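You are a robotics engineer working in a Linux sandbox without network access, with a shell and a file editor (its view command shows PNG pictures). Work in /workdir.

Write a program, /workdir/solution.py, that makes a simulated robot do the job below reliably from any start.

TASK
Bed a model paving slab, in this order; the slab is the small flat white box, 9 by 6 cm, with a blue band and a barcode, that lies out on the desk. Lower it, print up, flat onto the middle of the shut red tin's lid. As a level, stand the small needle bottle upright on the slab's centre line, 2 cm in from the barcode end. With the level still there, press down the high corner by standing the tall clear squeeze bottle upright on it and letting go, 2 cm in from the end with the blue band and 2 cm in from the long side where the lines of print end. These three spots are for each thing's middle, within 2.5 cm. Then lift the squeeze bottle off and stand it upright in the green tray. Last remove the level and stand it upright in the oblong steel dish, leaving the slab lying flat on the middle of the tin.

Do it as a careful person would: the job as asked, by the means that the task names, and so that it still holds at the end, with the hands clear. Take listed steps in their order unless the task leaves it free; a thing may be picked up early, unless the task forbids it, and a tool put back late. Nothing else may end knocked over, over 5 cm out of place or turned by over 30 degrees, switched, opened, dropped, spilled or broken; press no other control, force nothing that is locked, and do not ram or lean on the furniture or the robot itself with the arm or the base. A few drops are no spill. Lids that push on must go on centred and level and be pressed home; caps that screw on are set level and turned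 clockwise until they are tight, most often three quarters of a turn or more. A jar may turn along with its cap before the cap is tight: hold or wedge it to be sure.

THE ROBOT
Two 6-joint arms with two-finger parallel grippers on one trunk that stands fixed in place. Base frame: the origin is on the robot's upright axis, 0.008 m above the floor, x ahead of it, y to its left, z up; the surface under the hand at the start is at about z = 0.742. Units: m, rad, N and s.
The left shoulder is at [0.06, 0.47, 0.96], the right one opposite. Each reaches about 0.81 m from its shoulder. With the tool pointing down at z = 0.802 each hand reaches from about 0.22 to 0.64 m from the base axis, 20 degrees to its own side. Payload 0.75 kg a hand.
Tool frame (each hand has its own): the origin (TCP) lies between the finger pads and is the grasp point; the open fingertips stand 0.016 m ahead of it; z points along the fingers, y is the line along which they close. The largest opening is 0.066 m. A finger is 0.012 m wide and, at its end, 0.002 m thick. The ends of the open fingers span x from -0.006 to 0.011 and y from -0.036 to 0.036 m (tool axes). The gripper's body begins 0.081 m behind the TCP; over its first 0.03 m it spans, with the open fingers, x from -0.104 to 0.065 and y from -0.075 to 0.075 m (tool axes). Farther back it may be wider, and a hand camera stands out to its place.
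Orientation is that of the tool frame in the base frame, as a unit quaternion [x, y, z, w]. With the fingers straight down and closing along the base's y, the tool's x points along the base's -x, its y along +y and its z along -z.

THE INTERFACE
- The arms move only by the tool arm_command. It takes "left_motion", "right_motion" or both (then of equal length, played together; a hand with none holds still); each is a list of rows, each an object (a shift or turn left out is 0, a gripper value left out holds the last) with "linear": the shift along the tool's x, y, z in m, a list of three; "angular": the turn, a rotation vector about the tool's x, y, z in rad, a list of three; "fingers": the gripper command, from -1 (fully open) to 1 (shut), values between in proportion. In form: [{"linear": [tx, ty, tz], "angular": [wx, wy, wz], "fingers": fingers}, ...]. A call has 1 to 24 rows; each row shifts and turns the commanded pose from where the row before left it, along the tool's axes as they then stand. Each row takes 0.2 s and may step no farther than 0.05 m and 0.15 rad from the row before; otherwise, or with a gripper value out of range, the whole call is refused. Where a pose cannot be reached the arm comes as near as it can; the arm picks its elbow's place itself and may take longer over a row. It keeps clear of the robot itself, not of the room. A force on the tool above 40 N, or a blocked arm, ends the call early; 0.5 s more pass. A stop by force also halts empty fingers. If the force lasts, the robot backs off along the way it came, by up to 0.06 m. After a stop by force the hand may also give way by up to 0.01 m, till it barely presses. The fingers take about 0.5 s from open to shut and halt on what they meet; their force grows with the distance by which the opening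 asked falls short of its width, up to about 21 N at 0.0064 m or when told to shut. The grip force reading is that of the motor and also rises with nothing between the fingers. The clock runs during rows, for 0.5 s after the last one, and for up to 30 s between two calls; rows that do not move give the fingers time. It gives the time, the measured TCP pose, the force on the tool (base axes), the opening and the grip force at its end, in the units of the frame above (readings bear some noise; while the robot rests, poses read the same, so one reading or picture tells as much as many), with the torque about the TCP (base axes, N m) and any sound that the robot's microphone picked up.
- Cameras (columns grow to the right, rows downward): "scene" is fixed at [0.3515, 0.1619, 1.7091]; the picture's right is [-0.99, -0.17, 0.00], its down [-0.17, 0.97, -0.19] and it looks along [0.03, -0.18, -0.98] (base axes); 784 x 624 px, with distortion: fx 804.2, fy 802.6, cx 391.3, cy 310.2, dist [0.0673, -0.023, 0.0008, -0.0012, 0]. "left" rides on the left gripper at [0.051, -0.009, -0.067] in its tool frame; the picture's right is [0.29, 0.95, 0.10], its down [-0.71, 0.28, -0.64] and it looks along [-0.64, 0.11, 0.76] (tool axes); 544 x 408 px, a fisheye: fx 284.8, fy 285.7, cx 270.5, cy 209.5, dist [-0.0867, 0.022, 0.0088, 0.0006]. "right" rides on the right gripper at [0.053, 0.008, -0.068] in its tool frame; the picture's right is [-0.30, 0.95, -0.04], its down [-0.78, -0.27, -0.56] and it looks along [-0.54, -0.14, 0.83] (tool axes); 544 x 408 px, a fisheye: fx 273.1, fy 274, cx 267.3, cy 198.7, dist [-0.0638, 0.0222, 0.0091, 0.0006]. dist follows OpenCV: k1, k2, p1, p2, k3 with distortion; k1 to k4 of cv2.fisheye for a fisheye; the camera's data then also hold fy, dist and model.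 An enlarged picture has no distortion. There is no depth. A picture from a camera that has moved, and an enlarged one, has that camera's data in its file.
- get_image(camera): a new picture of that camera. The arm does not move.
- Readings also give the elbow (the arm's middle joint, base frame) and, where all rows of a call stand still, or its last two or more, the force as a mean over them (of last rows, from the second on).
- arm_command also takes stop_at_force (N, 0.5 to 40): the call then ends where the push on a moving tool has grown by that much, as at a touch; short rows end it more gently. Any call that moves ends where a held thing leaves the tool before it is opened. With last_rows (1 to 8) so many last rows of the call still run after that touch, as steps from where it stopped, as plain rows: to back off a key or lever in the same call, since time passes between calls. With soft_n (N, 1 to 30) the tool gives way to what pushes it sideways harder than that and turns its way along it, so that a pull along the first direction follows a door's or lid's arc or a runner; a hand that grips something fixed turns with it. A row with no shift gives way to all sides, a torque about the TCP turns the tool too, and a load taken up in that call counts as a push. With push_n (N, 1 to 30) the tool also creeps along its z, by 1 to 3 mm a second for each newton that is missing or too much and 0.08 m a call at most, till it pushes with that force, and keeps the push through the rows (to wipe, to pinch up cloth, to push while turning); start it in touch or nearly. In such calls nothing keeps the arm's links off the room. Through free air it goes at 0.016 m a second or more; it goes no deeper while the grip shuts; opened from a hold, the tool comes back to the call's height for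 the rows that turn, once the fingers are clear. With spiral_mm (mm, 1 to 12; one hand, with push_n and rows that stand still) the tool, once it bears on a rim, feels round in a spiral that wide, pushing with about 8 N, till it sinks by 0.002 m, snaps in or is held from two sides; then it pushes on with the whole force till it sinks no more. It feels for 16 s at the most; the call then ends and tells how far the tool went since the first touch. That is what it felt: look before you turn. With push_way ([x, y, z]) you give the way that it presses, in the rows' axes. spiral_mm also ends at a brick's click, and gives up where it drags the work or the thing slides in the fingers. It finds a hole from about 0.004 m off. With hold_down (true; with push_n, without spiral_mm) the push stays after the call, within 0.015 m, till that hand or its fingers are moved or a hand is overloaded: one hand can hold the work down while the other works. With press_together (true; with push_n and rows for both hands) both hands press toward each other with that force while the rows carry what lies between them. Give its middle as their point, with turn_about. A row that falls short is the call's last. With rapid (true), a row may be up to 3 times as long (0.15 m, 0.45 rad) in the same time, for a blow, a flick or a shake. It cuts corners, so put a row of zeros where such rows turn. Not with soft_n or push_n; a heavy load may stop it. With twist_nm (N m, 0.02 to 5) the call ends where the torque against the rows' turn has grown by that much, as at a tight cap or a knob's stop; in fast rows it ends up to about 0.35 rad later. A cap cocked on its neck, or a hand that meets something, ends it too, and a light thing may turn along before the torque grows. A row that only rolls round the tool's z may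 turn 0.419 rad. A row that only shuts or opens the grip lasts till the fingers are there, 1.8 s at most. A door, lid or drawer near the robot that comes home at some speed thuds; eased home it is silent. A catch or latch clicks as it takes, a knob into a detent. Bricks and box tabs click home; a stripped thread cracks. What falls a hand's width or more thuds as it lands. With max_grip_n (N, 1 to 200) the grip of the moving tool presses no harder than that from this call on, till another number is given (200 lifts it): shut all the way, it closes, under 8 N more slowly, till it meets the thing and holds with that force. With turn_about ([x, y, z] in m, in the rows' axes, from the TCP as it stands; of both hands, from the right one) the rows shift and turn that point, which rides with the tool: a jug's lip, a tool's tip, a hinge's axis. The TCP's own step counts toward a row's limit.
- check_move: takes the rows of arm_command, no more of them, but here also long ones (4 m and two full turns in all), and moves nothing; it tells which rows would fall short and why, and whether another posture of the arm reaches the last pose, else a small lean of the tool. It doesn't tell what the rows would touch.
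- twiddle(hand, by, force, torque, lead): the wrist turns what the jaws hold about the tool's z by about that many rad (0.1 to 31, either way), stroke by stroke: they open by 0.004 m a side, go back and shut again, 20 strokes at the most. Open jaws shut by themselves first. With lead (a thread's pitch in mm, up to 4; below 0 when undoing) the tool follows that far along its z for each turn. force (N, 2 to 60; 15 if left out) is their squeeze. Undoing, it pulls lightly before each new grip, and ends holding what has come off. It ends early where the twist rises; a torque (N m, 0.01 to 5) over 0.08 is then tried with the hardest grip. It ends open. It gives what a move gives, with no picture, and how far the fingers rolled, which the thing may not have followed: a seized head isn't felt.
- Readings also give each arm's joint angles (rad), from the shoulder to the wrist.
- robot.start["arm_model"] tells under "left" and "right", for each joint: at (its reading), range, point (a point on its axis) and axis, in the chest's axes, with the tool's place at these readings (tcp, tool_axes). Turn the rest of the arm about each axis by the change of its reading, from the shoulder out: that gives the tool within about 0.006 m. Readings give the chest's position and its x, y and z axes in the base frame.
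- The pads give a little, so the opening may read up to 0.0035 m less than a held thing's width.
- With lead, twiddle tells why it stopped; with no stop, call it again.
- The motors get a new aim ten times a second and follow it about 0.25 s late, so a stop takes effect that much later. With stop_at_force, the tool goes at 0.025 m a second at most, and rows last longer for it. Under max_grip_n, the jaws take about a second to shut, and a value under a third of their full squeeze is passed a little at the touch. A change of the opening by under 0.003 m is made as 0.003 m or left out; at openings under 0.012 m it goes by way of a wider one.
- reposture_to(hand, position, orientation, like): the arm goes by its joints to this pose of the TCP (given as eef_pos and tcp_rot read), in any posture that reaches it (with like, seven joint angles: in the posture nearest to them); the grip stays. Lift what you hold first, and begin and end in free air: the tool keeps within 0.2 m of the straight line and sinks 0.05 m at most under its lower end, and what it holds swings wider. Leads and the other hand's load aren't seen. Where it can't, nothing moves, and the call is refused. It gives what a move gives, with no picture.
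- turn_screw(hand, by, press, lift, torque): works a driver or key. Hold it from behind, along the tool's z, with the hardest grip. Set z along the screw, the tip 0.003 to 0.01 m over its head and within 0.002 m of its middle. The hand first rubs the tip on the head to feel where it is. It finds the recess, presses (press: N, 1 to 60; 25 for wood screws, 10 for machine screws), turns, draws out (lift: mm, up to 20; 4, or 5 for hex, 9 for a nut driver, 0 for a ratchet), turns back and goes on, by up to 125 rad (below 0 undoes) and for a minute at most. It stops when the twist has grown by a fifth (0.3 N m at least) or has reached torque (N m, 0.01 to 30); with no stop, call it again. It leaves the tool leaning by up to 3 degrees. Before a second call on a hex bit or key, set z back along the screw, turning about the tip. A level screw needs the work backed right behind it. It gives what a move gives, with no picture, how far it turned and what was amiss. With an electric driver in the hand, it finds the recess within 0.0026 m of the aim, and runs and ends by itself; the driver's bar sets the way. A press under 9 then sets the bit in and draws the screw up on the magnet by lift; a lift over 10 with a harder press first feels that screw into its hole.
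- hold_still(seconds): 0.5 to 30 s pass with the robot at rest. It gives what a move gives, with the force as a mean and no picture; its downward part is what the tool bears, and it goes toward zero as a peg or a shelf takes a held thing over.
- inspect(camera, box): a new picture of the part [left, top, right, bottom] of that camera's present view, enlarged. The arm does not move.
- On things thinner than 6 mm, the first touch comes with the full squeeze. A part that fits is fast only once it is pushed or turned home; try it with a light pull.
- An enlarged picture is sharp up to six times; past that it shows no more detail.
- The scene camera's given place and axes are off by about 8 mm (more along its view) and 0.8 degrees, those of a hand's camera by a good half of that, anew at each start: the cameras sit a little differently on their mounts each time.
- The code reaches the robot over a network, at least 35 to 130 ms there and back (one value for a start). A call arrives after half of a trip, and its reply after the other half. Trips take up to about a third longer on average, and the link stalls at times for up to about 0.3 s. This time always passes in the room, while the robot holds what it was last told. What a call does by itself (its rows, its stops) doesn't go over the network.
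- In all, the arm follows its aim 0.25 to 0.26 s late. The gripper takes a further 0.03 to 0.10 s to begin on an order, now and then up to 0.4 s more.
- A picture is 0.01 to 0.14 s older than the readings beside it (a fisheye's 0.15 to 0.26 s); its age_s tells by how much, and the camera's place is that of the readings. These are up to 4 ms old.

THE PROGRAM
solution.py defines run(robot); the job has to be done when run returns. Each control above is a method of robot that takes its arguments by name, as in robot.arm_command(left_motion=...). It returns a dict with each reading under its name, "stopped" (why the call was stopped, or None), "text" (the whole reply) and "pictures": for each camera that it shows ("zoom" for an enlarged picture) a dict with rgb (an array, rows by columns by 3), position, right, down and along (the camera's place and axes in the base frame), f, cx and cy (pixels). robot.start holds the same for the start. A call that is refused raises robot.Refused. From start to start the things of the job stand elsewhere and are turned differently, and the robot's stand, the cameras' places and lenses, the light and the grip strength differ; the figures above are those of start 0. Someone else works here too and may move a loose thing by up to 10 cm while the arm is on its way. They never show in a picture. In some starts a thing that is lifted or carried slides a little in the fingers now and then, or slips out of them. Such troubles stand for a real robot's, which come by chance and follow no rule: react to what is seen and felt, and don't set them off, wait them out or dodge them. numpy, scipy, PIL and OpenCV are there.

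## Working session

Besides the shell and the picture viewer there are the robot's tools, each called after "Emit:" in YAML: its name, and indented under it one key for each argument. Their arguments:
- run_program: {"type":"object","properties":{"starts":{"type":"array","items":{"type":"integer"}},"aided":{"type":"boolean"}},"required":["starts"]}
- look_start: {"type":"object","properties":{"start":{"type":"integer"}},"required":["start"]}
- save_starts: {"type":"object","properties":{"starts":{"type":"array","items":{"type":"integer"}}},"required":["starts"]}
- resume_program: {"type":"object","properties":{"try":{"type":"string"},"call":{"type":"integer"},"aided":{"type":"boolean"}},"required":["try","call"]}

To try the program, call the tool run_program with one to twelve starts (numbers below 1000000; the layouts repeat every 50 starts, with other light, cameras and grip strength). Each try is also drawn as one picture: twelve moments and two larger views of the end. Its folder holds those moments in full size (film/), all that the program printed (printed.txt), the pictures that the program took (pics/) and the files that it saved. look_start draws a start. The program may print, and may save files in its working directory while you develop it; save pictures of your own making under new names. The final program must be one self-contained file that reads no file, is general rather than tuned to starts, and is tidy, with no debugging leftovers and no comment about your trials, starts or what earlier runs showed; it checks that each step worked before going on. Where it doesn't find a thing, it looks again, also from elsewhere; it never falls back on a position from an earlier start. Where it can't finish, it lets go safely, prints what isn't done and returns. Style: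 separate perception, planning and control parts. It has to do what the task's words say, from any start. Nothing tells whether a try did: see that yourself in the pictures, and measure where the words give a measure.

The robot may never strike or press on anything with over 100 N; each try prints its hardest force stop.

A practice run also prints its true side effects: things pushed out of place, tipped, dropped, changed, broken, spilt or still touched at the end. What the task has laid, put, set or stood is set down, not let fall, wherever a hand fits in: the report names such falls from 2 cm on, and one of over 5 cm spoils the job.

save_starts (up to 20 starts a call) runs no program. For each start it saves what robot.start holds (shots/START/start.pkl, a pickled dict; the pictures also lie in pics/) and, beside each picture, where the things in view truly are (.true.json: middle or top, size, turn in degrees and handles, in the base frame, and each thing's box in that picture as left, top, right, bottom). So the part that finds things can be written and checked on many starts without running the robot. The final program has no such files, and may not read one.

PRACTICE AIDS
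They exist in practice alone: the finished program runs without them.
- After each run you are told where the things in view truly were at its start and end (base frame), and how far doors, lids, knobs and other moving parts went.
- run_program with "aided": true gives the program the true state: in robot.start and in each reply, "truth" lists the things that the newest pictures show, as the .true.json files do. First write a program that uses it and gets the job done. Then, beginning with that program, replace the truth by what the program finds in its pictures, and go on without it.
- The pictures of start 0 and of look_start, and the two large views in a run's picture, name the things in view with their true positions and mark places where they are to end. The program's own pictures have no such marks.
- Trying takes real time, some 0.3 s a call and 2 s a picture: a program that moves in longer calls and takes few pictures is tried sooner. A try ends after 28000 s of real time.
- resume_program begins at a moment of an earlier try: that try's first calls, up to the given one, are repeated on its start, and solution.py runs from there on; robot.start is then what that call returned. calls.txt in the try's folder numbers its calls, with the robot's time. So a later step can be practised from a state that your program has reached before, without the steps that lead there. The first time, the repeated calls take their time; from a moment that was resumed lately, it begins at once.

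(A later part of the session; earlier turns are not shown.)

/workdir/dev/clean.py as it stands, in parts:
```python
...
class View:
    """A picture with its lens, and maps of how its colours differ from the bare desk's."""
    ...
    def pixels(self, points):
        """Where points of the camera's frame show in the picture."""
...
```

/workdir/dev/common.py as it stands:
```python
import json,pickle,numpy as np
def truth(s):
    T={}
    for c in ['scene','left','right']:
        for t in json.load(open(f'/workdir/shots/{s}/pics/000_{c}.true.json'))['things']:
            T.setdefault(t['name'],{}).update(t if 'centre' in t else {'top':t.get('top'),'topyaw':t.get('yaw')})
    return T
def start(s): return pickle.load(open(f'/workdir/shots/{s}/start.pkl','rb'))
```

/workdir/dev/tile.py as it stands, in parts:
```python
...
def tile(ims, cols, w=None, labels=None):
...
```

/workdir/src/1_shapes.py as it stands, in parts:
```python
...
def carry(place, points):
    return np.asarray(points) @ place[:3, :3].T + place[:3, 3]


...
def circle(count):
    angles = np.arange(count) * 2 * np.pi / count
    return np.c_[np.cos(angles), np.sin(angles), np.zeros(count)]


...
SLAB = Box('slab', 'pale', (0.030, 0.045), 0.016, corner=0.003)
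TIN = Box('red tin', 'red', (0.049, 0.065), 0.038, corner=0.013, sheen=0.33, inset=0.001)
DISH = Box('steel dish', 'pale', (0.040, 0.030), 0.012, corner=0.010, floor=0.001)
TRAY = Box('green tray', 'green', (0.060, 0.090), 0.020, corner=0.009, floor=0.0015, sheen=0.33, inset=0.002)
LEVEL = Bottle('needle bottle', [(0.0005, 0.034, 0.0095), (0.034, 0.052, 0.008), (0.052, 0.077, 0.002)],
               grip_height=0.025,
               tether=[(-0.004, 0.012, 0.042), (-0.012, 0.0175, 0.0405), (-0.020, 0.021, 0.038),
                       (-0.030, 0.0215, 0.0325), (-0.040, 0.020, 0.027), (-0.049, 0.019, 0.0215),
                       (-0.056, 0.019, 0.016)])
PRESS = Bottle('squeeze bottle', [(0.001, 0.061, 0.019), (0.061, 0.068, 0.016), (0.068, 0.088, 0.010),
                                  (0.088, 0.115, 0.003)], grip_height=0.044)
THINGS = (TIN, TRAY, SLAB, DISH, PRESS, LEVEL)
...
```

Emit:
run_program:
  starts: [0,1,2,4,5,6,13,37]
  aided: true

```text
start 0: the program ran to its end; ended at 298 s after 149 calls; force stops 0; side effects: none; picture: runs/010_start0/film.png
truly, at the start (base frame, m): boxed charge port middle [0.39, -0.031, 0.75], turned 106.0 degrees; red battery tin middle [0.375, 0.095, 0.76], turned 129.0 degrees; needle bottle middle [0.447, -0.158, 0.766], turned 86.0 degrees; squeeze bottle middle [0.385, 0.229, 0.785], turned -57.0 degrees; green ready tray top [0.626, 0.246, 0.743], turned 89.0 degrees; steel parts dish top [0.38, -0.151, 0.743], turned 103.0 degrees; nozzle cap middle [0.385, 0.229, 0.837], turned -57.0 degrees; needle cap middle [0.455, -0.134, 0.801], turned 86.0 degrees; steel parts dish middle [0.38, -0.151, 0.748], turned 103.0 degrees; battery tin lid middle [0.376, 0.097, 0.779], turned to -0.0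 degrees (shut 0.0, open 100.0); black flex cable middle [0.608, -0.1, 0.758], turned 101.0 degrees; small parts bag middle [0.611, -0.098, 0.757], its own corners [[0.632, -0.14, 0.756], [0.638, -0.061, 0.756], [0.59, -0.057, 0.756], [0.584, -0.136, 0.756]], 100% lying open; green ready tray middle [0.626, 0.246, 0.752], turned 89.0 degrees; large box lid middle [0.659, -0.298, 0.817], turned to 103.9 degrees (shut 0.0, open 104.0); black desk speaker middle [0.61, 0.071, 0.772], turned 119.0 degrees; tablet screen middle [0.659, -0.12, 0.754], turned 89.0 degrees
truly, at the end (base frame, m): boxed charge port middle [0.377, 0.099, 0.787], turned 114.0 degrees; red battery tin middle [0.375, 0.095, 0.76], turned 129.0 degrees; needle bottle middle [0.349, -0.138, 0.767], turned 14.0 degrees; squeeze bottle middle [0.63, 0.245, 0.787], turned -41.0 degrees; green ready tray top [0.626, 0.246, 0.743], turned 89.0 degrees; steel parts dish top [0.38, -0.151, 0.743], turned 103.0 degrees; needle cap middle [0.375, -0.138, 0.802], turned 14.0 degrees; battery tin lid middle [0.376, 0.097, 0.779], turned to -0.0 degrees (shut 0.0, open 100.0); steel parts dish middle [0.38, -0.151, 0.748], turned 103.0 degrees
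truly, parts that move: battery tin lid turns from 0 (shut) to 100 (open) degrees: -0 at the start, -0 to -0 on the way, -0 at the end; large box lid turns from 0 (shut) to 104 (open) degrees: 103.9 at the start, 103.9 to 103.9 on the way, 103.9 at the end
Done.
calls 150 clock 297.3 cpu 13

start 1: the program ran to its end; ended at 447 s after 224 calls; force stops 0; side effects: none; picture: runs/010_start1/film.png
truly, at the start (base frame, m): boxed charge port middle [0.497, -0.108, 0.76], turned 96.0 degrees; red battery tin middle [0.469, 0.158, 0.77], turned 6.0 degrees; needle bottle middle [0.496, -0.21, 0.776], turned 74.0 degrees; squeeze bottle middle [0.421, 0.293, 0.795], turned 74.0 degrees; green ready tray top [0.637, 0.196, 0.754], turned 84.0 degrees; steel parts dish top [0.391, -0.187, 0.753], turned 109.0 degrees; nozzle cap middle [0.421, 0.293, 0.847], turned 74.0 degrees; battery tin lid middle [0.469, 0.155, 0.789], turned to -0.0 degrees (shut 0.0, open 100.0); steel parts dish middle [0.391, -0.187, 0.758], turned 109.0 degrees; needle cap middle [0.509, -0.188, 0.811], turned 74.0 degrees; green ready tray middle [0.637, 0.196, 0.762], turned 84.0 degrees; black desk speaker middle [0.64, 0.038, 0.807], turned 140.0 degrees; screen warming plate middle [0.66, 0.402, 0.784], turned 89.0 degrees; black flex cable middle [0.632, -0.141, 0.768], turned 101.0 degrees; small parts bag middle [0.635, -0.14, 0.767], its own corners [[0.656, -0.182, 0.767], [0.662, -0.102, 0.767], [0.615, -0.098, 0.766], [0.608, -0.178, 0.766]], 100% lying open; tablet screen middle [0.683, -0.161, 0.764], turned 89.0 degrees
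truly, at the end (base frame, m): boxed charge port middle [0.468, 0.158, 0.798], turned 97.0 degrees; red battery tin middle [0.469, 0.157, 0.77], turned 6.0 degrees; needle bottle middle [0.397, -0.209, 0.777], turned 113.0 degrees; squeeze bottle middle [0.61, 0.199, 0.797], turned 88.0 degrees; green ready tray top [0.637, 0.196, 0.754], turned 84.0 degrees; steel parts dish top [0.391, -0.187, 0.753], turned 109.0 degrees; needle cap middle [0.393, -0.184, 0.812], turned 113.0 degrees; steel parts dish middle [0.391, -0.187, 0.758], turned 109.0 degrees
truly, parts that move: battery tin lid turns from 0 (shut) to 100 (open) degrees: -0 at the start, -0 to -0 on the way, -0 at the end; large box lid turns from 0 (shut) to 104 (open) degrees: 103.9 at the start, 103.9 to 103.9 on the way, 103.9 at the end
Done.
calls 225 clock 446.7 cpu 20

start 2: the program ran to its end; ended at 158 s after 67 calls; force stops 0; side effects: none; picture: runs/010_start2/film.png
truly, at the start (base frame, m): boxed charge port middle [0.395, -0.027, 0.759], turned 78.0 degrees; red battery tin middle [0.497, 0.067, 0.769], turned -77.0 degrees; needle bottle middle [0.434, -0.24, 0.775], turned 81.0 degrees; squeeze bottle middle [0.494, 0.274, 0.794], turned 107.0 degrees; green ready tray top [0.64, 0.253, 0.752], turned 97.0 degrees; steel parts dish top [0.387, -0.123, 0.752], turned 94.0 degrees; needle cap middle [0.444, -0.217, 0.81], turned 81.0 degrees; steel parts dish middle [0.387, -0.123, 0.757], turned 94.0 degrees; nozzle cap middle [0.494, 0.274, 0.846], turned 107.0 degrees; battery tin lid middle [0.495, 0.067, 0.788], turned to -0.0 degrees (shut 0.0, open 100.0); black flex cable middle [0.624, -0.089, 0.767], turned 98.0 degrees; small parts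 bag middle [0.628, -0.088, 0.766], its own corners [[0.646, -0.131, 0.765], [0.657, -0.052, 0.765], [0.61, -0.046, 0.765], [0.598, -0.125, 0.765]], 100% lying open; large box lid middle [0.663, -0.291, 0.826], turned to 103.9 degrees (shut 0.0, open 104.0); tablet screen middle [0.674, -0.112, 0.763], turned 86.0 degrees; earpiece speaker middle [0.684, -0.124, 0.767], turned 64.0 degrees; tablet housing middle [0.679, -0.114, 0.755], turned 86.0 degrees
truly, at the end (base frame, m): boxed charge port middle [0.499, 0.063, 0.796], turned 78.0 degrees; red battery tin middle [0.497, 0.067, 0.769], turned -77.0 degrees; needle bottle middle [0.434, -0.24, 0.775], turned 81.0 degrees; squeeze bottle middle [0.494, 0.274, 0.794], turned 107.0 degrees; green ready tray top [0.64, 0.253, 0.752], turned 97.0 degrees; steel parts dish top [0.387, -0.123, 0.752], turned 94.0 degrees; needle cap middle [0.444, -0.217, 0.81], turned 81.0 degrees; steel parts dish middle [0.387, -0.123, 0.757], turned 94.0 degrees; black flex cable middle [0.624, -0.089, 0.767], turned 98.0 degrees; small parts bag middle [0.628, -0.088, 0.766], its own corners [[0.646, -0.131, 0.765], [0.657, -0.052, 0.765], [0.61, -0.046, 0.765], [0.598, -0.125, 0.765]], 100% lying open; battery tin lid middle [0.495, 0.067, 0.788], turned to -0.0 degrees (shut 0.0, open 100.0); tablet screen middle [0.674, -0.112, 0.763], turned 86.0 degrees; earpiece speaker middle [0.684, -0.124, 0.767], turned 64.0 degrees; tablet housing middle [0.679, -0.114, 0.755], turned 86.0 degrees; large box lid middle [0.663, -0.291, 0.826], turned to 103.9 degrees (shut 0.0, open 104.0); white parts bag middle [0.699, -0.093, 0.766], its own corners [[0.708, -0.167, 0.765], [0.753, -0.043, 0.766], [0.689, -0.02, 0.765], [0.644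, -0.144, 0.766]], 100% lying open
truly, parts that move: battery tin lid turns from 0 (shut) to 100 (open) degrees: -0 at the start, -0 to -0 on the way, -0 at the end; large box lid turns from 0 (shut) to 104 (open) degrees: 103.9 at the start, 103.9 to 103.9 on the way, 103.9 at the end
the needle bottle has moved
the needle bottle has moved
the needle bottle has moved
the needle bottle has moved
calls 68 clock 158.0 cpu 8

start 4: the program ran to its end; ended at 190 s after 103 calls; force stops 0; side effects: none; picture: runs/010_start4/film.png
truly, at the start (base frame, m): boxed charge port middle [0.448, -0.194, 0.758], turned 74.0 degrees; red battery tin middle [0.364, 0.024, 0.768], turned -7.0 degrees; needle bottle middle [0.43, -0.283, 0.774], turned 67.0 degrees; squeeze bottle middle [0.364, 0.229, 0.793], turned -43.0 degrees; green ready tray top [0.653, 0.16, 0.752], turned 80.0 degrees; steel parts dish top [0.346, -0.206, 0.751], turned 92.0 degrees; battery tin lid middle [0.364, 0.022, 0.787], turned to -0.0 degrees (shut 0.0, open 100.0); nozzle cap middle [0.364, 0.229, 0.846], turned -43.0 degrees; needle cap middle [0.445, -0.262, 0.809], turned 67.0 degrees; steel parts dish middle [0.346, -0.206, 0.756], turned 92.0 degrees; black desk speaker middle [0.629, -0.019, 0.78], turned 133.0 degrees; black flex cable middle [0.597, -0.186, 0.766], turned 95.0 degrees; small parts bag middle [0.6, -0.186, 0.765], its own corners [[0.616, -0.229, 0.765], [0.631, -0.151, 0.765], [0.584, -0.142, 0.764], [0.569, -0.22, 0.764]], 100% lying open; large box lid middle [0.626, -0.39, 0.826], turned to 103.9 degrees (shut 0.0, open 104.0); green ready tray middle [0.653, 0.16, 0.76], turned 80.0 degrees; tablet screen middle [0.646, -0.212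, 0.762], turned 83.0 degrees
truly, at the end (base frame, m): boxed charge port middle [0.37, 0.033, 0.796], turned 81.0 degrees; red battery tin middle [0.364, 0.024, 0.768], turned -7.0 degrees; needle bottle middle [0.412, 0.01, 0.828], turned 144.0 degrees; squeeze bottle middle [0.346, 0.046, 0.847], turned -44.0 degrees; green ready tray top [0.653, 0.16, 0.752], turned 80.0 degrees; steel parts dish top [0.346, -0.206, 0.751], turned 92.0 degrees; nozzle cap middle [0.346, 0.046, 0.899], turned -44.0 degrees; steel parts dish middle [0.346, -0.206, 0.756], turned 92.0 degrees; needle cap middle [0.395, 0.029, 0.863], turned 144.0 degrees; battery tin lid middle [0.364, 0.022, 0.787], turned to -0.0 degrees (shut 0.0, open 100.0)
truly, parts that move: battery tin lid turns from 0 (shut) to 100 (open) degrees: -0 at the start, -0 to -0 on the way, -0 at the end; large box lid turns from 0 (shut) to 104 (open) degrees: 103.9 at the start, 103.9 to 103.9 on the way, 103.9 at the end; small box lid turns from 0 (shut) to 104 (open) degrees: 104 at the start, 104 to 104 on the way, 104 at the end
no way to bring the slab to the red tin
no way to bring the slab to the red tin
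no way to bring the slab to the red tin
no way to bring the slab to the red tin
calls 104 clock 185.3 cpu 15

start 5: the program ran to its end; ended at 159 s after 67 calls; force stops 0; side effects: none; picture: runs/010_start5/film.png
truly, at the start (base frame, m): boxed charge port middle [0.413, -0.073, 0.753], turned 87.0 degrees; red battery tin middle [0.514, 0.041, 0.763], turned 39.0 degrees; needle bottle middle [0.466, -0.306, 0.769], turned 104.0 degrees; squeeze bottle middle [0.466, 0.211, 0.788], turned 87.0 degrees; green ready tray top [0.647, 0.185, 0.747], turned 69.0 degrees; steel parts dish top [0.382, -0.182, 0.746], turned 99.0 degrees; nozzle cap middle [0.466, 0.211, 0.84], turned 87.0 degrees; needle cap middle [0.466, -0.281, 0.804], turned 104.0 degrees; steel parts dish middle [0.382, -0.182, 0.751], turned 99.0 degrees; battery tin lid middle [0.515, 0.039, 0.782], turned to -0.0 degrees (shut 0.0, open 100.0); black flex cable middle [0.615, -0.146, 0.761], turned 97.0 degrees; large box lid middle [0.651, -0.348, 0.82], turned to 103.9 degrees (shut 0.0, open 104.0); small parts bag middle [0.619, -0.145, 0.76], its own corners [[0.636, -0.188, 0.76], [0.649, -0.109, 0.76], [0.601, -0.102, 0.76], [0.589, -0.181, 0.76]], 100% lying open; black desk speaker middle [0.639, 0.025, 0.779], turned 89.0 degrees; green ready tray middle [0.647, 0.185, 0.755], turned 69.0 degrees; small box lid middle [0.643, -0.442, 0.821], turned to 103.9 degrees (shut 0.0, open 104.0)
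truly, at the end (base frame, m): boxed charge port middle [0.521, 0.039, 0.791], turned 87.0 degrees; red battery tin middle [0.514, 0.041, 0.763], turned 39.0 degrees; needle bottle middle [0.466, -0.306, 0.769], turned 104.0 degrees; squeeze bottle middle [0.466, 0.211, 0.788], turned 87.0 degrees; green ready tray top [0.647, 0.185, 0.747], turned 69.0 degrees; steel parts dish top [0.382, -0.182, 0.746], turned 99.0 degrees; needle cap middle [0.466, -0.281, 0.804], turned 104.0 degrees; steel parts dish middle [0.382, -0.182, 0.751], turned 99.0 degrees; black flex cable middle [0.615, -0.146, 0.761], turned 97.0 degrees; small parts bag middle [0.619, -0.145, 0.76], its own corners [[0.636, -0.188, 0.76], [0.649, -0.109, 0.76], [0.601, -0.102, 0.76], [0.589, -0.181, 0.76]], 100% lying open; tablet screen middle [0.665, -0.17, 0.757], turned 85.0 degrees; earpiece speaker middle [0.674, -0.181, 0.762], turned 63.0 degrees; large box lid middle [0.651, -0.348, 0.82], turned to 103.9 degrees (shut 0.0, open 104.0); tablet housing middle [0.669, -0.171, 0.75], turned 85.0 degrees; white parts bag middle [0.689, -0.151, 0.76], its own corners [[0.698, -0.225, 0.76], [0.745, -0.102, 0.76], [0.681, -0.077, 0.76], [0.634, -0.201, 0.76]], 100% lying open; battery tin lid middle [0.515, 0.039, 0.782], turned to -0.0 degrees (shut 0.0, open 100.0)
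truly, parts that move: battery tin lid turns from 0 (shut) to 100 (open) degrees: -0 at the start, -0 to -0 on the way, -0 at the end; large box lid turns from 0 (shut) to 104 (open) degrees: 103.9 at the start, 103.9 to 103.9 on the way, 103.9 at the end; small box lid turns from 0 (shut) to 104 (open) degrees: 103.9 at the start, 103.9 to 103.9 on the way, 103.9 at the end
the needle bottle has moved
the needle bottle has moved
the needle bottle has moved
the needle bottle has moved
calls 68 clock 158.3 cpu 8

start 6: the program ran to its end; ended at 307 s after 149 calls; force stops 0; side effects: none; picture: runs/010_start6/film.png
truly, at the start (base frame, m): boxed charge port middle [0.452, -0.038, 0.749], turned 109.0 degrees; red battery tin middle [0.378, 0.067, 0.759], turned 112.0 degrees; needle bottle middle [0.458, -0.274, 0.765], turned 106.0 degrees; squeeze bottle middle [0.374, 0.265, 0.784], turned -85.0 degrees; green ready tray top [0.561, 0.221, 0.743], turned 83.0 degrees; steel parts dish top [0.344, -0.173, 0.743], turned 79.0 degrees; needle cap middle [0.458, -0.249, 0.8], turned 106.0 degrees; steel parts dish middle [0.344, -0.173, 0.747], turned 79.0 degrees; battery tin lid middle [0.38, 0.068, 0.778], turned to -0.0 degrees (shut 0.0, open 100.0); black flex cable middle [0.572, -0.12, 0.758], turned 102.0 degrees; small parts bag middle [0.575, -0.119, 0.756], its own corners [[0.597, -0.16, 0.756], [0.602, -0.08, 0.756], [0.554, -0.078, 0.756], [0.549, -0.157, 0.756]], 100% lying open; nozzle cap middle [0.374, 0.265, 0.837], turned -85.0 degrees; tablet screen middle [0.624, -0.139, 0.754], turned 90.0 degrees; large box lid middle [0.627, -0.318, 0.817], turned to 103.9 degrees (shut 0.0, open 104.0); earpiece speaker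 middle [0.634, -0.15, 0.758], turned 69.0 degrees; tablet housing middle [0.628, -0.14, 0.746], turned 91.0 degrees
truly, at the end (base frame, m): boxed charge port middle [0.378, 0.066, 0.787], turned 117.0 degrees; red battery tin middle [0.378, 0.067, 0.759], turned 112.0 degrees; needle bottle middle [0.33, -0.163, 0.767], turned -15.0 degrees; squeeze bottle middle [0.56, 0.218, 0.786], turned -83.0 degrees; steel parts dish top [0.344, -0.173, 0.743], turned 79.0 degrees; needle cap middle [0.352, -0.175, 0.802], turned -15.0 degrees; steel parts dish middle [0.344, -0.173, 0.747], turned 79.0 degrees; battery tin lid middle [0.38, 0.068, 0.778], turned to -0.0 degrees (shut 0.0, open 100.0)
truly, parts that move: battery tin lid turns from 0 (shut) to 100 (open) degrees: -0 at the start, -0 to -0 on the way, -0 at the end; large box lid turns from 0 (shut) to 104 (open) degrees: 103.9 at the start, 103.9 to 103.9 on the way, 103.9 at the end; small box lid turns from 0 (shut) to 104 (open) degrees: 103.9 at the start, 103.9 to 103.9 on the way, 103.9 at the end
Done.
calls 150 clock 306.7 cpu 14

start 13: the program ran to its end; ended at 5 s after 2 calls; force stops 0; side effects: none; picture: runs/010_start13/film.png
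truly, at the start (base frame, m): boxed charge port middle [0.57, 0.704, 0.767], turned 146.0 degrees; red battery tin middle [0.358, 0.763, 0.777], turned 71.0 degrees; needle bottle middle [0.655, 0.669, 0.783], turned 139.0 degrees; squeeze bottle middle [0.218, 0.974, 0.802], turned 90.0 degrees; green ready tray top [0.417, 1.064, 0.761], turned 151.0 degrees; steel parts dish top [0.523, 0.616, 0.76], turned 149.0 degrees; nozzle cap middle [0.218, 0.974, 0.855], turned 90.0 degrees; battery tin lid middle [0.36, 0.762, 0.796], turned to -0.0 degrees (shut 0.0, open 100.0); green ready tray middle [0.417, 1.064, 0.769], turned 151.0 degrees
truly, at the end (base frame, m): boxed charge port middle [0.57, 0.704, 0.767], turned 146.0 degrees; red battery tin middle [0.358, 0.763, 0.777], turned 71.0 degrees; needle bottle middle [0.655, 0.669, 0.783], turned 139.0 degrees; squeeze bottle middle [0.218, 0.974, 0.802], turned 90.0 degrees; green ready tray top [0.417, 1.064, 0.761], turned 151.0 degrees; steel parts dish top [0.523, 0.616, 0.76], turned 149.0 degrees; nozzle cap middle [0.218, 0.974, 0.855], turned 90.0 degrees; battery tin lid middle [0.36, 0.762, 0.796], turned to -0.0 degrees (shut 0.0, open 100.0); green ready tray middle [0.417, 1.064, 0.769], turned 151.0 degrees
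truly, parts that move: battery tin lid turns from 0 (shut) to 100 (open) degrees: -0 at the start, -0 to -0 on the way, -0 at the end
w', lambda r, a, legs, *x, **k: _say('    go', a.hand[0], 'err', _mm(a.tool[:3, 3] - a.world.tool(a.hand, legs[-1][-1])[:3, 3]), 'q', np.int32(np.round(_mm(a.angles - legs[-1][-1]))).tolist(), 'z %.1f' % (a.tool[2, 3] * 1000)))
                                                                                                                               ~~~~^^^^
IndexError: list index out of range

calls 3 clock 5.2 cpu 0

start 37: the program ran to its end; ended at 371 s after 184 calls; force stops 0; side effects: needle bottle tipped; the hand isn't clear of boxed charge port; picture: runs/010_start37/film.png
truly, at the start (base frame, m): boxed charge port middle [0.404, -0.274, 0.758], turned 89.0 degrees; red battery tin middle [0.356, -0.035, 0.768], turned -17.0 degrees; needle bottle middle [0.405, -0.391, 0.774], turned 96.0 degrees; squeeze bottle middle [0.466, 0.079, 0.793], turned 98.0 degrees; green ready tray top [0.584, 0.149, 0.751], turned 76.0 degrees; steel parts dish top [0.299, -0.229, 0.751], turned 77.0 degrees; nozzle cap middle [0.466, 0.079, 0.845], turned 98.0 degrees; battery tin lid middle [0.355, -0.038, 0.787], turned to -0.0 degrees (shut 0.0, open 100.0); needle cap middle [0.408, -0.366, 0.809], turned 96.0 degrees; black desk speaker middle [0.562, -0.015, 0.806], turned 120.0 degrees; steel parts dish middle [0.299, -0.229, 0.756], turned 77.0 degrees; large box lid middle [0.575, -0.39, 0.825], turned to 103.9 degrees (shut 0.0, open 104.0); green ready tray middle [0.584, 0.149, 0.76], turned 76.0 degrees; small box lid middle [0.565, -0.483, 0.826], turned to 103.9 degrees (shut 0.0, open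 104.0); black flex cable middle [0.544, -0.187, 0.765], turned 96.0 degrees; small parts bag middle [0.547, -0.186, 0.764], its own corners [[0.564, -0.23, 0.764], [0.578, -0.151, 0.764], [0.53, -0.143, 0.764], [0.517, -0.221, 0.764]], 100% lying open
truly, at the end (base frame, m): boxed charge port middle [0.362, -0.029, 0.795], turned 87.0 degrees; red battery tin middle [0.356, -0.036, 0.768], turned -17.0 degrees; needle bottle middle [0.469, -0.082, 0.755], turned 162.0 degrees; squeeze bottle middle [0.584, 0.147, 0.795], turned 115.0 degrees; green ready tray top [0.584, 0.149, 0.751], turned 76.0 degrees; steel parts dish top [0.299, -0.229, 0.751], turned 77.0 degrees; battery tin lid middle [0.356, -0.038, 0.787], turned to -0.0 degrees (shut 0.0, open 100.0); needle cap middle [0.456, -0.041, 0.76], turned 162.0 degrees; black desk speaker middle [0.562, -0.015, 0.806], turned 120.0 degrees; black flex cable middle [0.544, -0.187, 0.765], turned 96.0 degrees; small parts bag middle [0.547, -0.186, 0.764], its own corners [[0.564, -0.23, 0.764], [0.578, -0.151, 0.764], [0.53, -0.143, 0.764], [0.517, -0.221, 0.764]], 100% lying open; steel parts dish middle [0.299, -0.229, 0.756], turned 77.0 degrees; nozzle cap middle [0.584, 0.147, 0.847], turned 115.0 degrees; tablet screen middle [0.593, -0.212, 0.761], turned 84.0 degrees; green ready tray middle [0.584, 0.149, 0.76], turned 76.0 degrees; white parts bag middle [0.618, -0.194, 0.764], its own corners [[0.624, -0.268, 0.764], [0.674, -0.145, 0.764], [0.611, -0.12, 0.764], [0.561, -0.242, 0.764]], 100% lying open
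truly, parts that move: battery tin lid turns from 0 (shut) to 100 (open) degrees: -0 at the start, -0 to -0 on the way, -0 at the end; large box lid turns from 0 (shut) to 104 (open) degrees: 103.9 at the start, 103.9 to 103.9 on the way, 103.9 at the end; small box lid turns from 0 (shut) to 104 (open) degrees: 103.9 at the start, 103.9 to 103.9 on the way, 103.9 at the end
the slab has moved
the fingers don't get down beside the needle bottle
the fingers don't get down beside the needle bottle
the fingers missed the needle bottle
calls 185 clock 371.4 cpu 18
```

```bash
cd /workdir; cat > dev/tr <<'E'
#!/bin/bash
# tr run start from to [pattern-to-drop]
awk -v a=$3 -v b=$4 '$1>=a && $1<=b' /workdir/runs/$(printf %03d $1)_start$2/trace.txt | grep -v "${5:-zzzz}" | sed -E 's/^ *([0-9]+) +[0-9.]+ +/\1 /; s/, /,/g' | cut -c1-150
E
chmod +x dev/tr; dev/tr 10 37 30 112 ' go \|reach miss\|SURVEY\|TAKE\|PICK\|PUT' | head -120
```

```text
30 TRUE boxed charge port [0.43,-0.224,0.758] yaw 87.0 tilt 0
30 fingers (0,) 0.0587 [427.1,-218.5,18.4]
31 TRUE boxed charge port [0.43,-0.223,0.782] yaw 87.0 tilt 0
32 TRUE boxed charge port [0.357,-0.03,0.835] yaw 87.0 tilt 0
33 see right ste 1.00/0.43 nee 0.83/0.36 S=1
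34 TRUE boxed charge port [0.356,-0.033,0.808] yaw 87.0 tilt 1
35 TRUE boxed charge port [0.358,-0.03,0.797] yaw 87.0 tilt 1
38 TRUE boxed charge port [0.358,-0.03,0.795] yaw 87.0 tilt 0
38 fingers (0.066,3) 0.066 [351.5,-25.9,55.6]
40 see right red 0.82/0.94 ste 1.00/1.00 nee 0.92/0.83 sla 1.00/1.00 S=13
41 RECOVER red[-8,4] gre[-9,10] ste[-7,3] squ[-8,8] nee[-3,4] sla[-8,4]
43 see scene red 0.81/1.00 gre 0.83/1.00 ste 0.97/1.00 squ 0.91/1.00 nee 0.95/1.00 sla 0.86/1.00 S=22
43 survey missing [] desk 0.7466 red[-8,4] gre[-9,9] ste[-7,3] squ[-8,8] nee[-3,4] sla[-8,4]
43 PLAN needle bottle right cost 0.5 ('lean 0',[0.9,-3.4,29.0],'from',[404.7,-362.4,0.0],'to',[374.6,-26.7,54.0])
46 see right ste 0.93/0.42 nee 0.83/1.00 S=1
48 fingers (0.046,) 0.0449 [406.8,-360.5,135.1]
50 see right nee 0.95/1.00 S=6
52 see right nee 0.78/1.00 S=8
55 TRUE needle cap [0.406,-0.362,0.809] yaw 100.0 tilt 0
55 fingers (0,) 0.0191 [406.9,-357.0,29.5]
56 TRUE needle cap [0.406,-0.36,0.834] yaw 100.0 tilt 0
57 TRUE needle cap [0.441,-0.236,0.905] yaw 123.0 tilt 0
58 TRUE needle cap [0.379,-0.029,0.9] yaw 160.0 tilt 0
59 see right sla 1.00/0.71 S=0
60 TRUE needle cap [0.384,-0.032,0.875] yaw 160.0 tilt 1
61 TRUE needle cap [0.382,-0.031,0.873] yaw 160.0 tilt 0
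62 TRUE needle cap [0.385,-0.032,0.862] yaw 160.0 tilt 0
63 TRUE needle cap [0.386,-0.031,0.865] yaw 160.0 tilt 0
64 TRUE needle cap [0.386,-0.031,0.863] yaw 160.0 tilt 0
64 fingers (0.046,3) 0.0462 [378.3,-21.5,86.4]
66 see right red 0.78/0.67 gre 0.83/0.33 squ 0.98/0.89 sla 0.98/1.00 nee 0.58/1.00 S=41
69 fingers (0.066,) 0.066 [377.1,-22.8,240.6]
69 RECOVER red[-8,2] gre[-9,7] ste[-7,1] squ[-9,6] sla[-9,2] nee[-7,8]
71 see scene red 0.81/1.00 gre 1.00/1.00 ste 0.97/1.00 squ 0.86/1.00 sla 0.86/1.00 S=22
71 survey missing [] desk 0.7479 red[-8,2] gre[-9,7] ste[-7,1] squ[-9,6] sla[-9,2] nee[-7,8]
72 PLAN squeeze bottle left cost 0.8 ('lean 10',[1.9,-1.9,48.5],'from',[457.3,84.9,0.0],'to',[324.5,-16.8,54.0])
72 CALIBRATE red[-8,2] gre[-9,7] ste[-7,1] squ[-9,6] sla[-9,2] nee[-7,8]
74 see left red 0.72/1.00 gre 0.92/0.36 ste 1.00/1.00 squ 0.87/1.00 sla 0.89/1.00 nee? 0.88/1.00 S=34
74 see left nee! 0.78/0.78 S=5
76 see left red 0.79/0.81 gre 0.80/0.56 ste 1.00/1.00 squ 0.93/1.00 sla! 0.96/0.67 S=34
76 PLAN squeeze bottle left cost 0.6 ('lean 10',[1.9,-1.9,48.5],'from',[458.8,83.6,0.0],'to',[322.5,-16.9,54.0])
78 see left red 0.61/0.90 gre 0.87/0.74 squ? 0.60/1.00 sla 1.00/0.98 nee? 0.66/1.00 S=42
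78 see left squ? 0.67/1.00 nee? 0.65/1.00 S=0
80 fingers (0.066,) 0.066 [448.0,99.8,155.4]
82 see left gre 0.95/0.53 squ? 0.59/1.00 sla 0.91/0.55 nee? 0.61/0.55 S=16
82 see left nee? 0.56/0.55 S=0
85 see left red 0.65/0.40 gre? 0.83/0.50 squ 0.70/1.00 sla? 0.93/0.36 S=28
85 see left gre? 0.81/0.44 S=0
88 fingers (0,) 0.0366 [462.3,79.7,49.6]
89 TRUE nozzle cap [0.466,0.08,0.867] yaw 98.0 tilt 1
90 TRUE nozzle cap [0.402,0.025,0.964] yaw 113.0 tilt 1
91 TRUE nozzle cap [0.329,-0.02,0.934] yaw 128.0 tilt 1
92 see left red 0.96/0.62 ste 1.00/0.64 sla 0.94/0.38 S=24
93 TRUE nozzle cap [0.326,-0.02,0.907] yaw 128.0 tilt 0
94 TRUE nozzle cap [0.327,-0.021,0.899] yaw 128.0 tilt 0
96 fingers (0.066,3) 0.0657 [325.9,-18.8,104.9]
98 see left red 0.81/1.00 gre 1.00/0.42 ste 1.00/1.00 sla 0.83/1.00 S=26
100 RECOVER red[-6,1] gre[-6,3] ste[-6,1] sla[-9,2] nee[0,-8] squ[-3,3]
102 see scene red 0.83/1.00 gre 0.94/1.00 ste 0.97/1.00 sla! 0.67/1.00 S=17
102 survey missing [] desk 0.7483 red[-6,1] gre[-6,2] ste[-6,1] sla[-2,1] nee[0,-8] squ[-3,3]
104 PLAN squeeze bottle left cost 1.4 ('lean 20',[1.4,-1.4,49.0],'from',[323.6,-18.4,54.0],'to',[578.1,151.5,1.5])
106 see left red 0.74/1.00 gre 1.00/0.47 ste 1.00/1.00 sla 0.76/1.00 S=16
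108 fingers (0.066,) 0.0657 [289.6,-8.3,204.0]
110 see left red 0.68/0.95 gre 1.00/0.39 ste 1.00/1.00 sla! 0.86/1.00 S=32
112 see left red 0.72/0.93 ste 0.95/0.58 sla? 0.69/1.00 nee! 0.62/1.00 squ? 0.59/1.00 S=21
112 see left sla? 0.67/1.00 squ? 0.59/1.00 S=0
```

```bash
cd /workdir; cat > dev/data.py <<'E'
import sys,time,glob; sys.path.insert(0,'/workdir/dev')
from common import *; from clean import *; from tile import tile
np.set_printoptions(precision=2,suppress=True,linewidth=200)
BY={s.name:s for s in THINGS}
TN={SLAB:'boxed charge port',TIN:'red battery tin',DISH:'steel parts dish',TRAY:'green ready tray',PRESS:'nozzle cap',LEVEL:'needle cap'}
def pictures(d):
    LOG=pickle.load(open(d+'/log.pkl','rb')); T={}
    for i,(n,k,r) in enumerate(LOG):
        T={**T,**{t['name']:t for t in r.get('truth') or [] if 'centre' in t}}
        if 'dev' in k:
            P=list(r['pictures'].values())[0]
            yield dict(k['dev'],i=i,zoom=n=='inspect',eye=k['camera'],P=P,T=T,tag='%s:%d'%(d.split('start')[1],i),places={BY[a]:b for a,b in k['dev']['places'].items()})
def crop(view,c,half,size=320,marks=()):
    k=size/(2*half); M=np.array([[k,0,size/2-k*c[0]],[0,k,size/2-k*c[1]]])
    im=cv2.warpAffine(np.uint8(view.maps['rgb'][:,:,::-1]),M,(size,size),flags=cv2.INTER_CUBIC)
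    for pts,col in marks:
        for p in pts: cv2.circle(im,tuple(np.int32(np.clip((M@[*p,1])*8,-1e5,1e5))),8,col,-1,cv2.LINE_AA,3)
    return im
E
cat > dev/t_b.py <<'E'
from data import *
ims=[];L=[]; sh=eval(sys.argv[1])
for s in (0,1,6,37):
    n=0
    for p in pictures(f'runs/010_start{s}'):
        if not p['zoom'] or sh not in p['places']: continue
        v=View(p['P'],p['eye']); seen=inv(p['camera'])@p['places'][sh]; m=carry(seen,[0,0,sh.height*.5]); c=v.pixels(m)
        if norm(c-v.size/2)>60: continue
        n+=1
        if n%2 and s==1: continue
        ims.append(crop(v,c,sh.height*.5*v.focal[0]/norm(m),270)); L.append(p['tag']+p['eye'])
cv2.imwrite('view/a.png',tile(ims[:28],7,None,L))
E
OMP_NUM_THREADS=1 python dev/t_b.py LEVEL; cp view/a.png view/b.png;  OMP_NUM_THREADS=1 python dev/t_b.py PRESS
```

```text
(no output)
```

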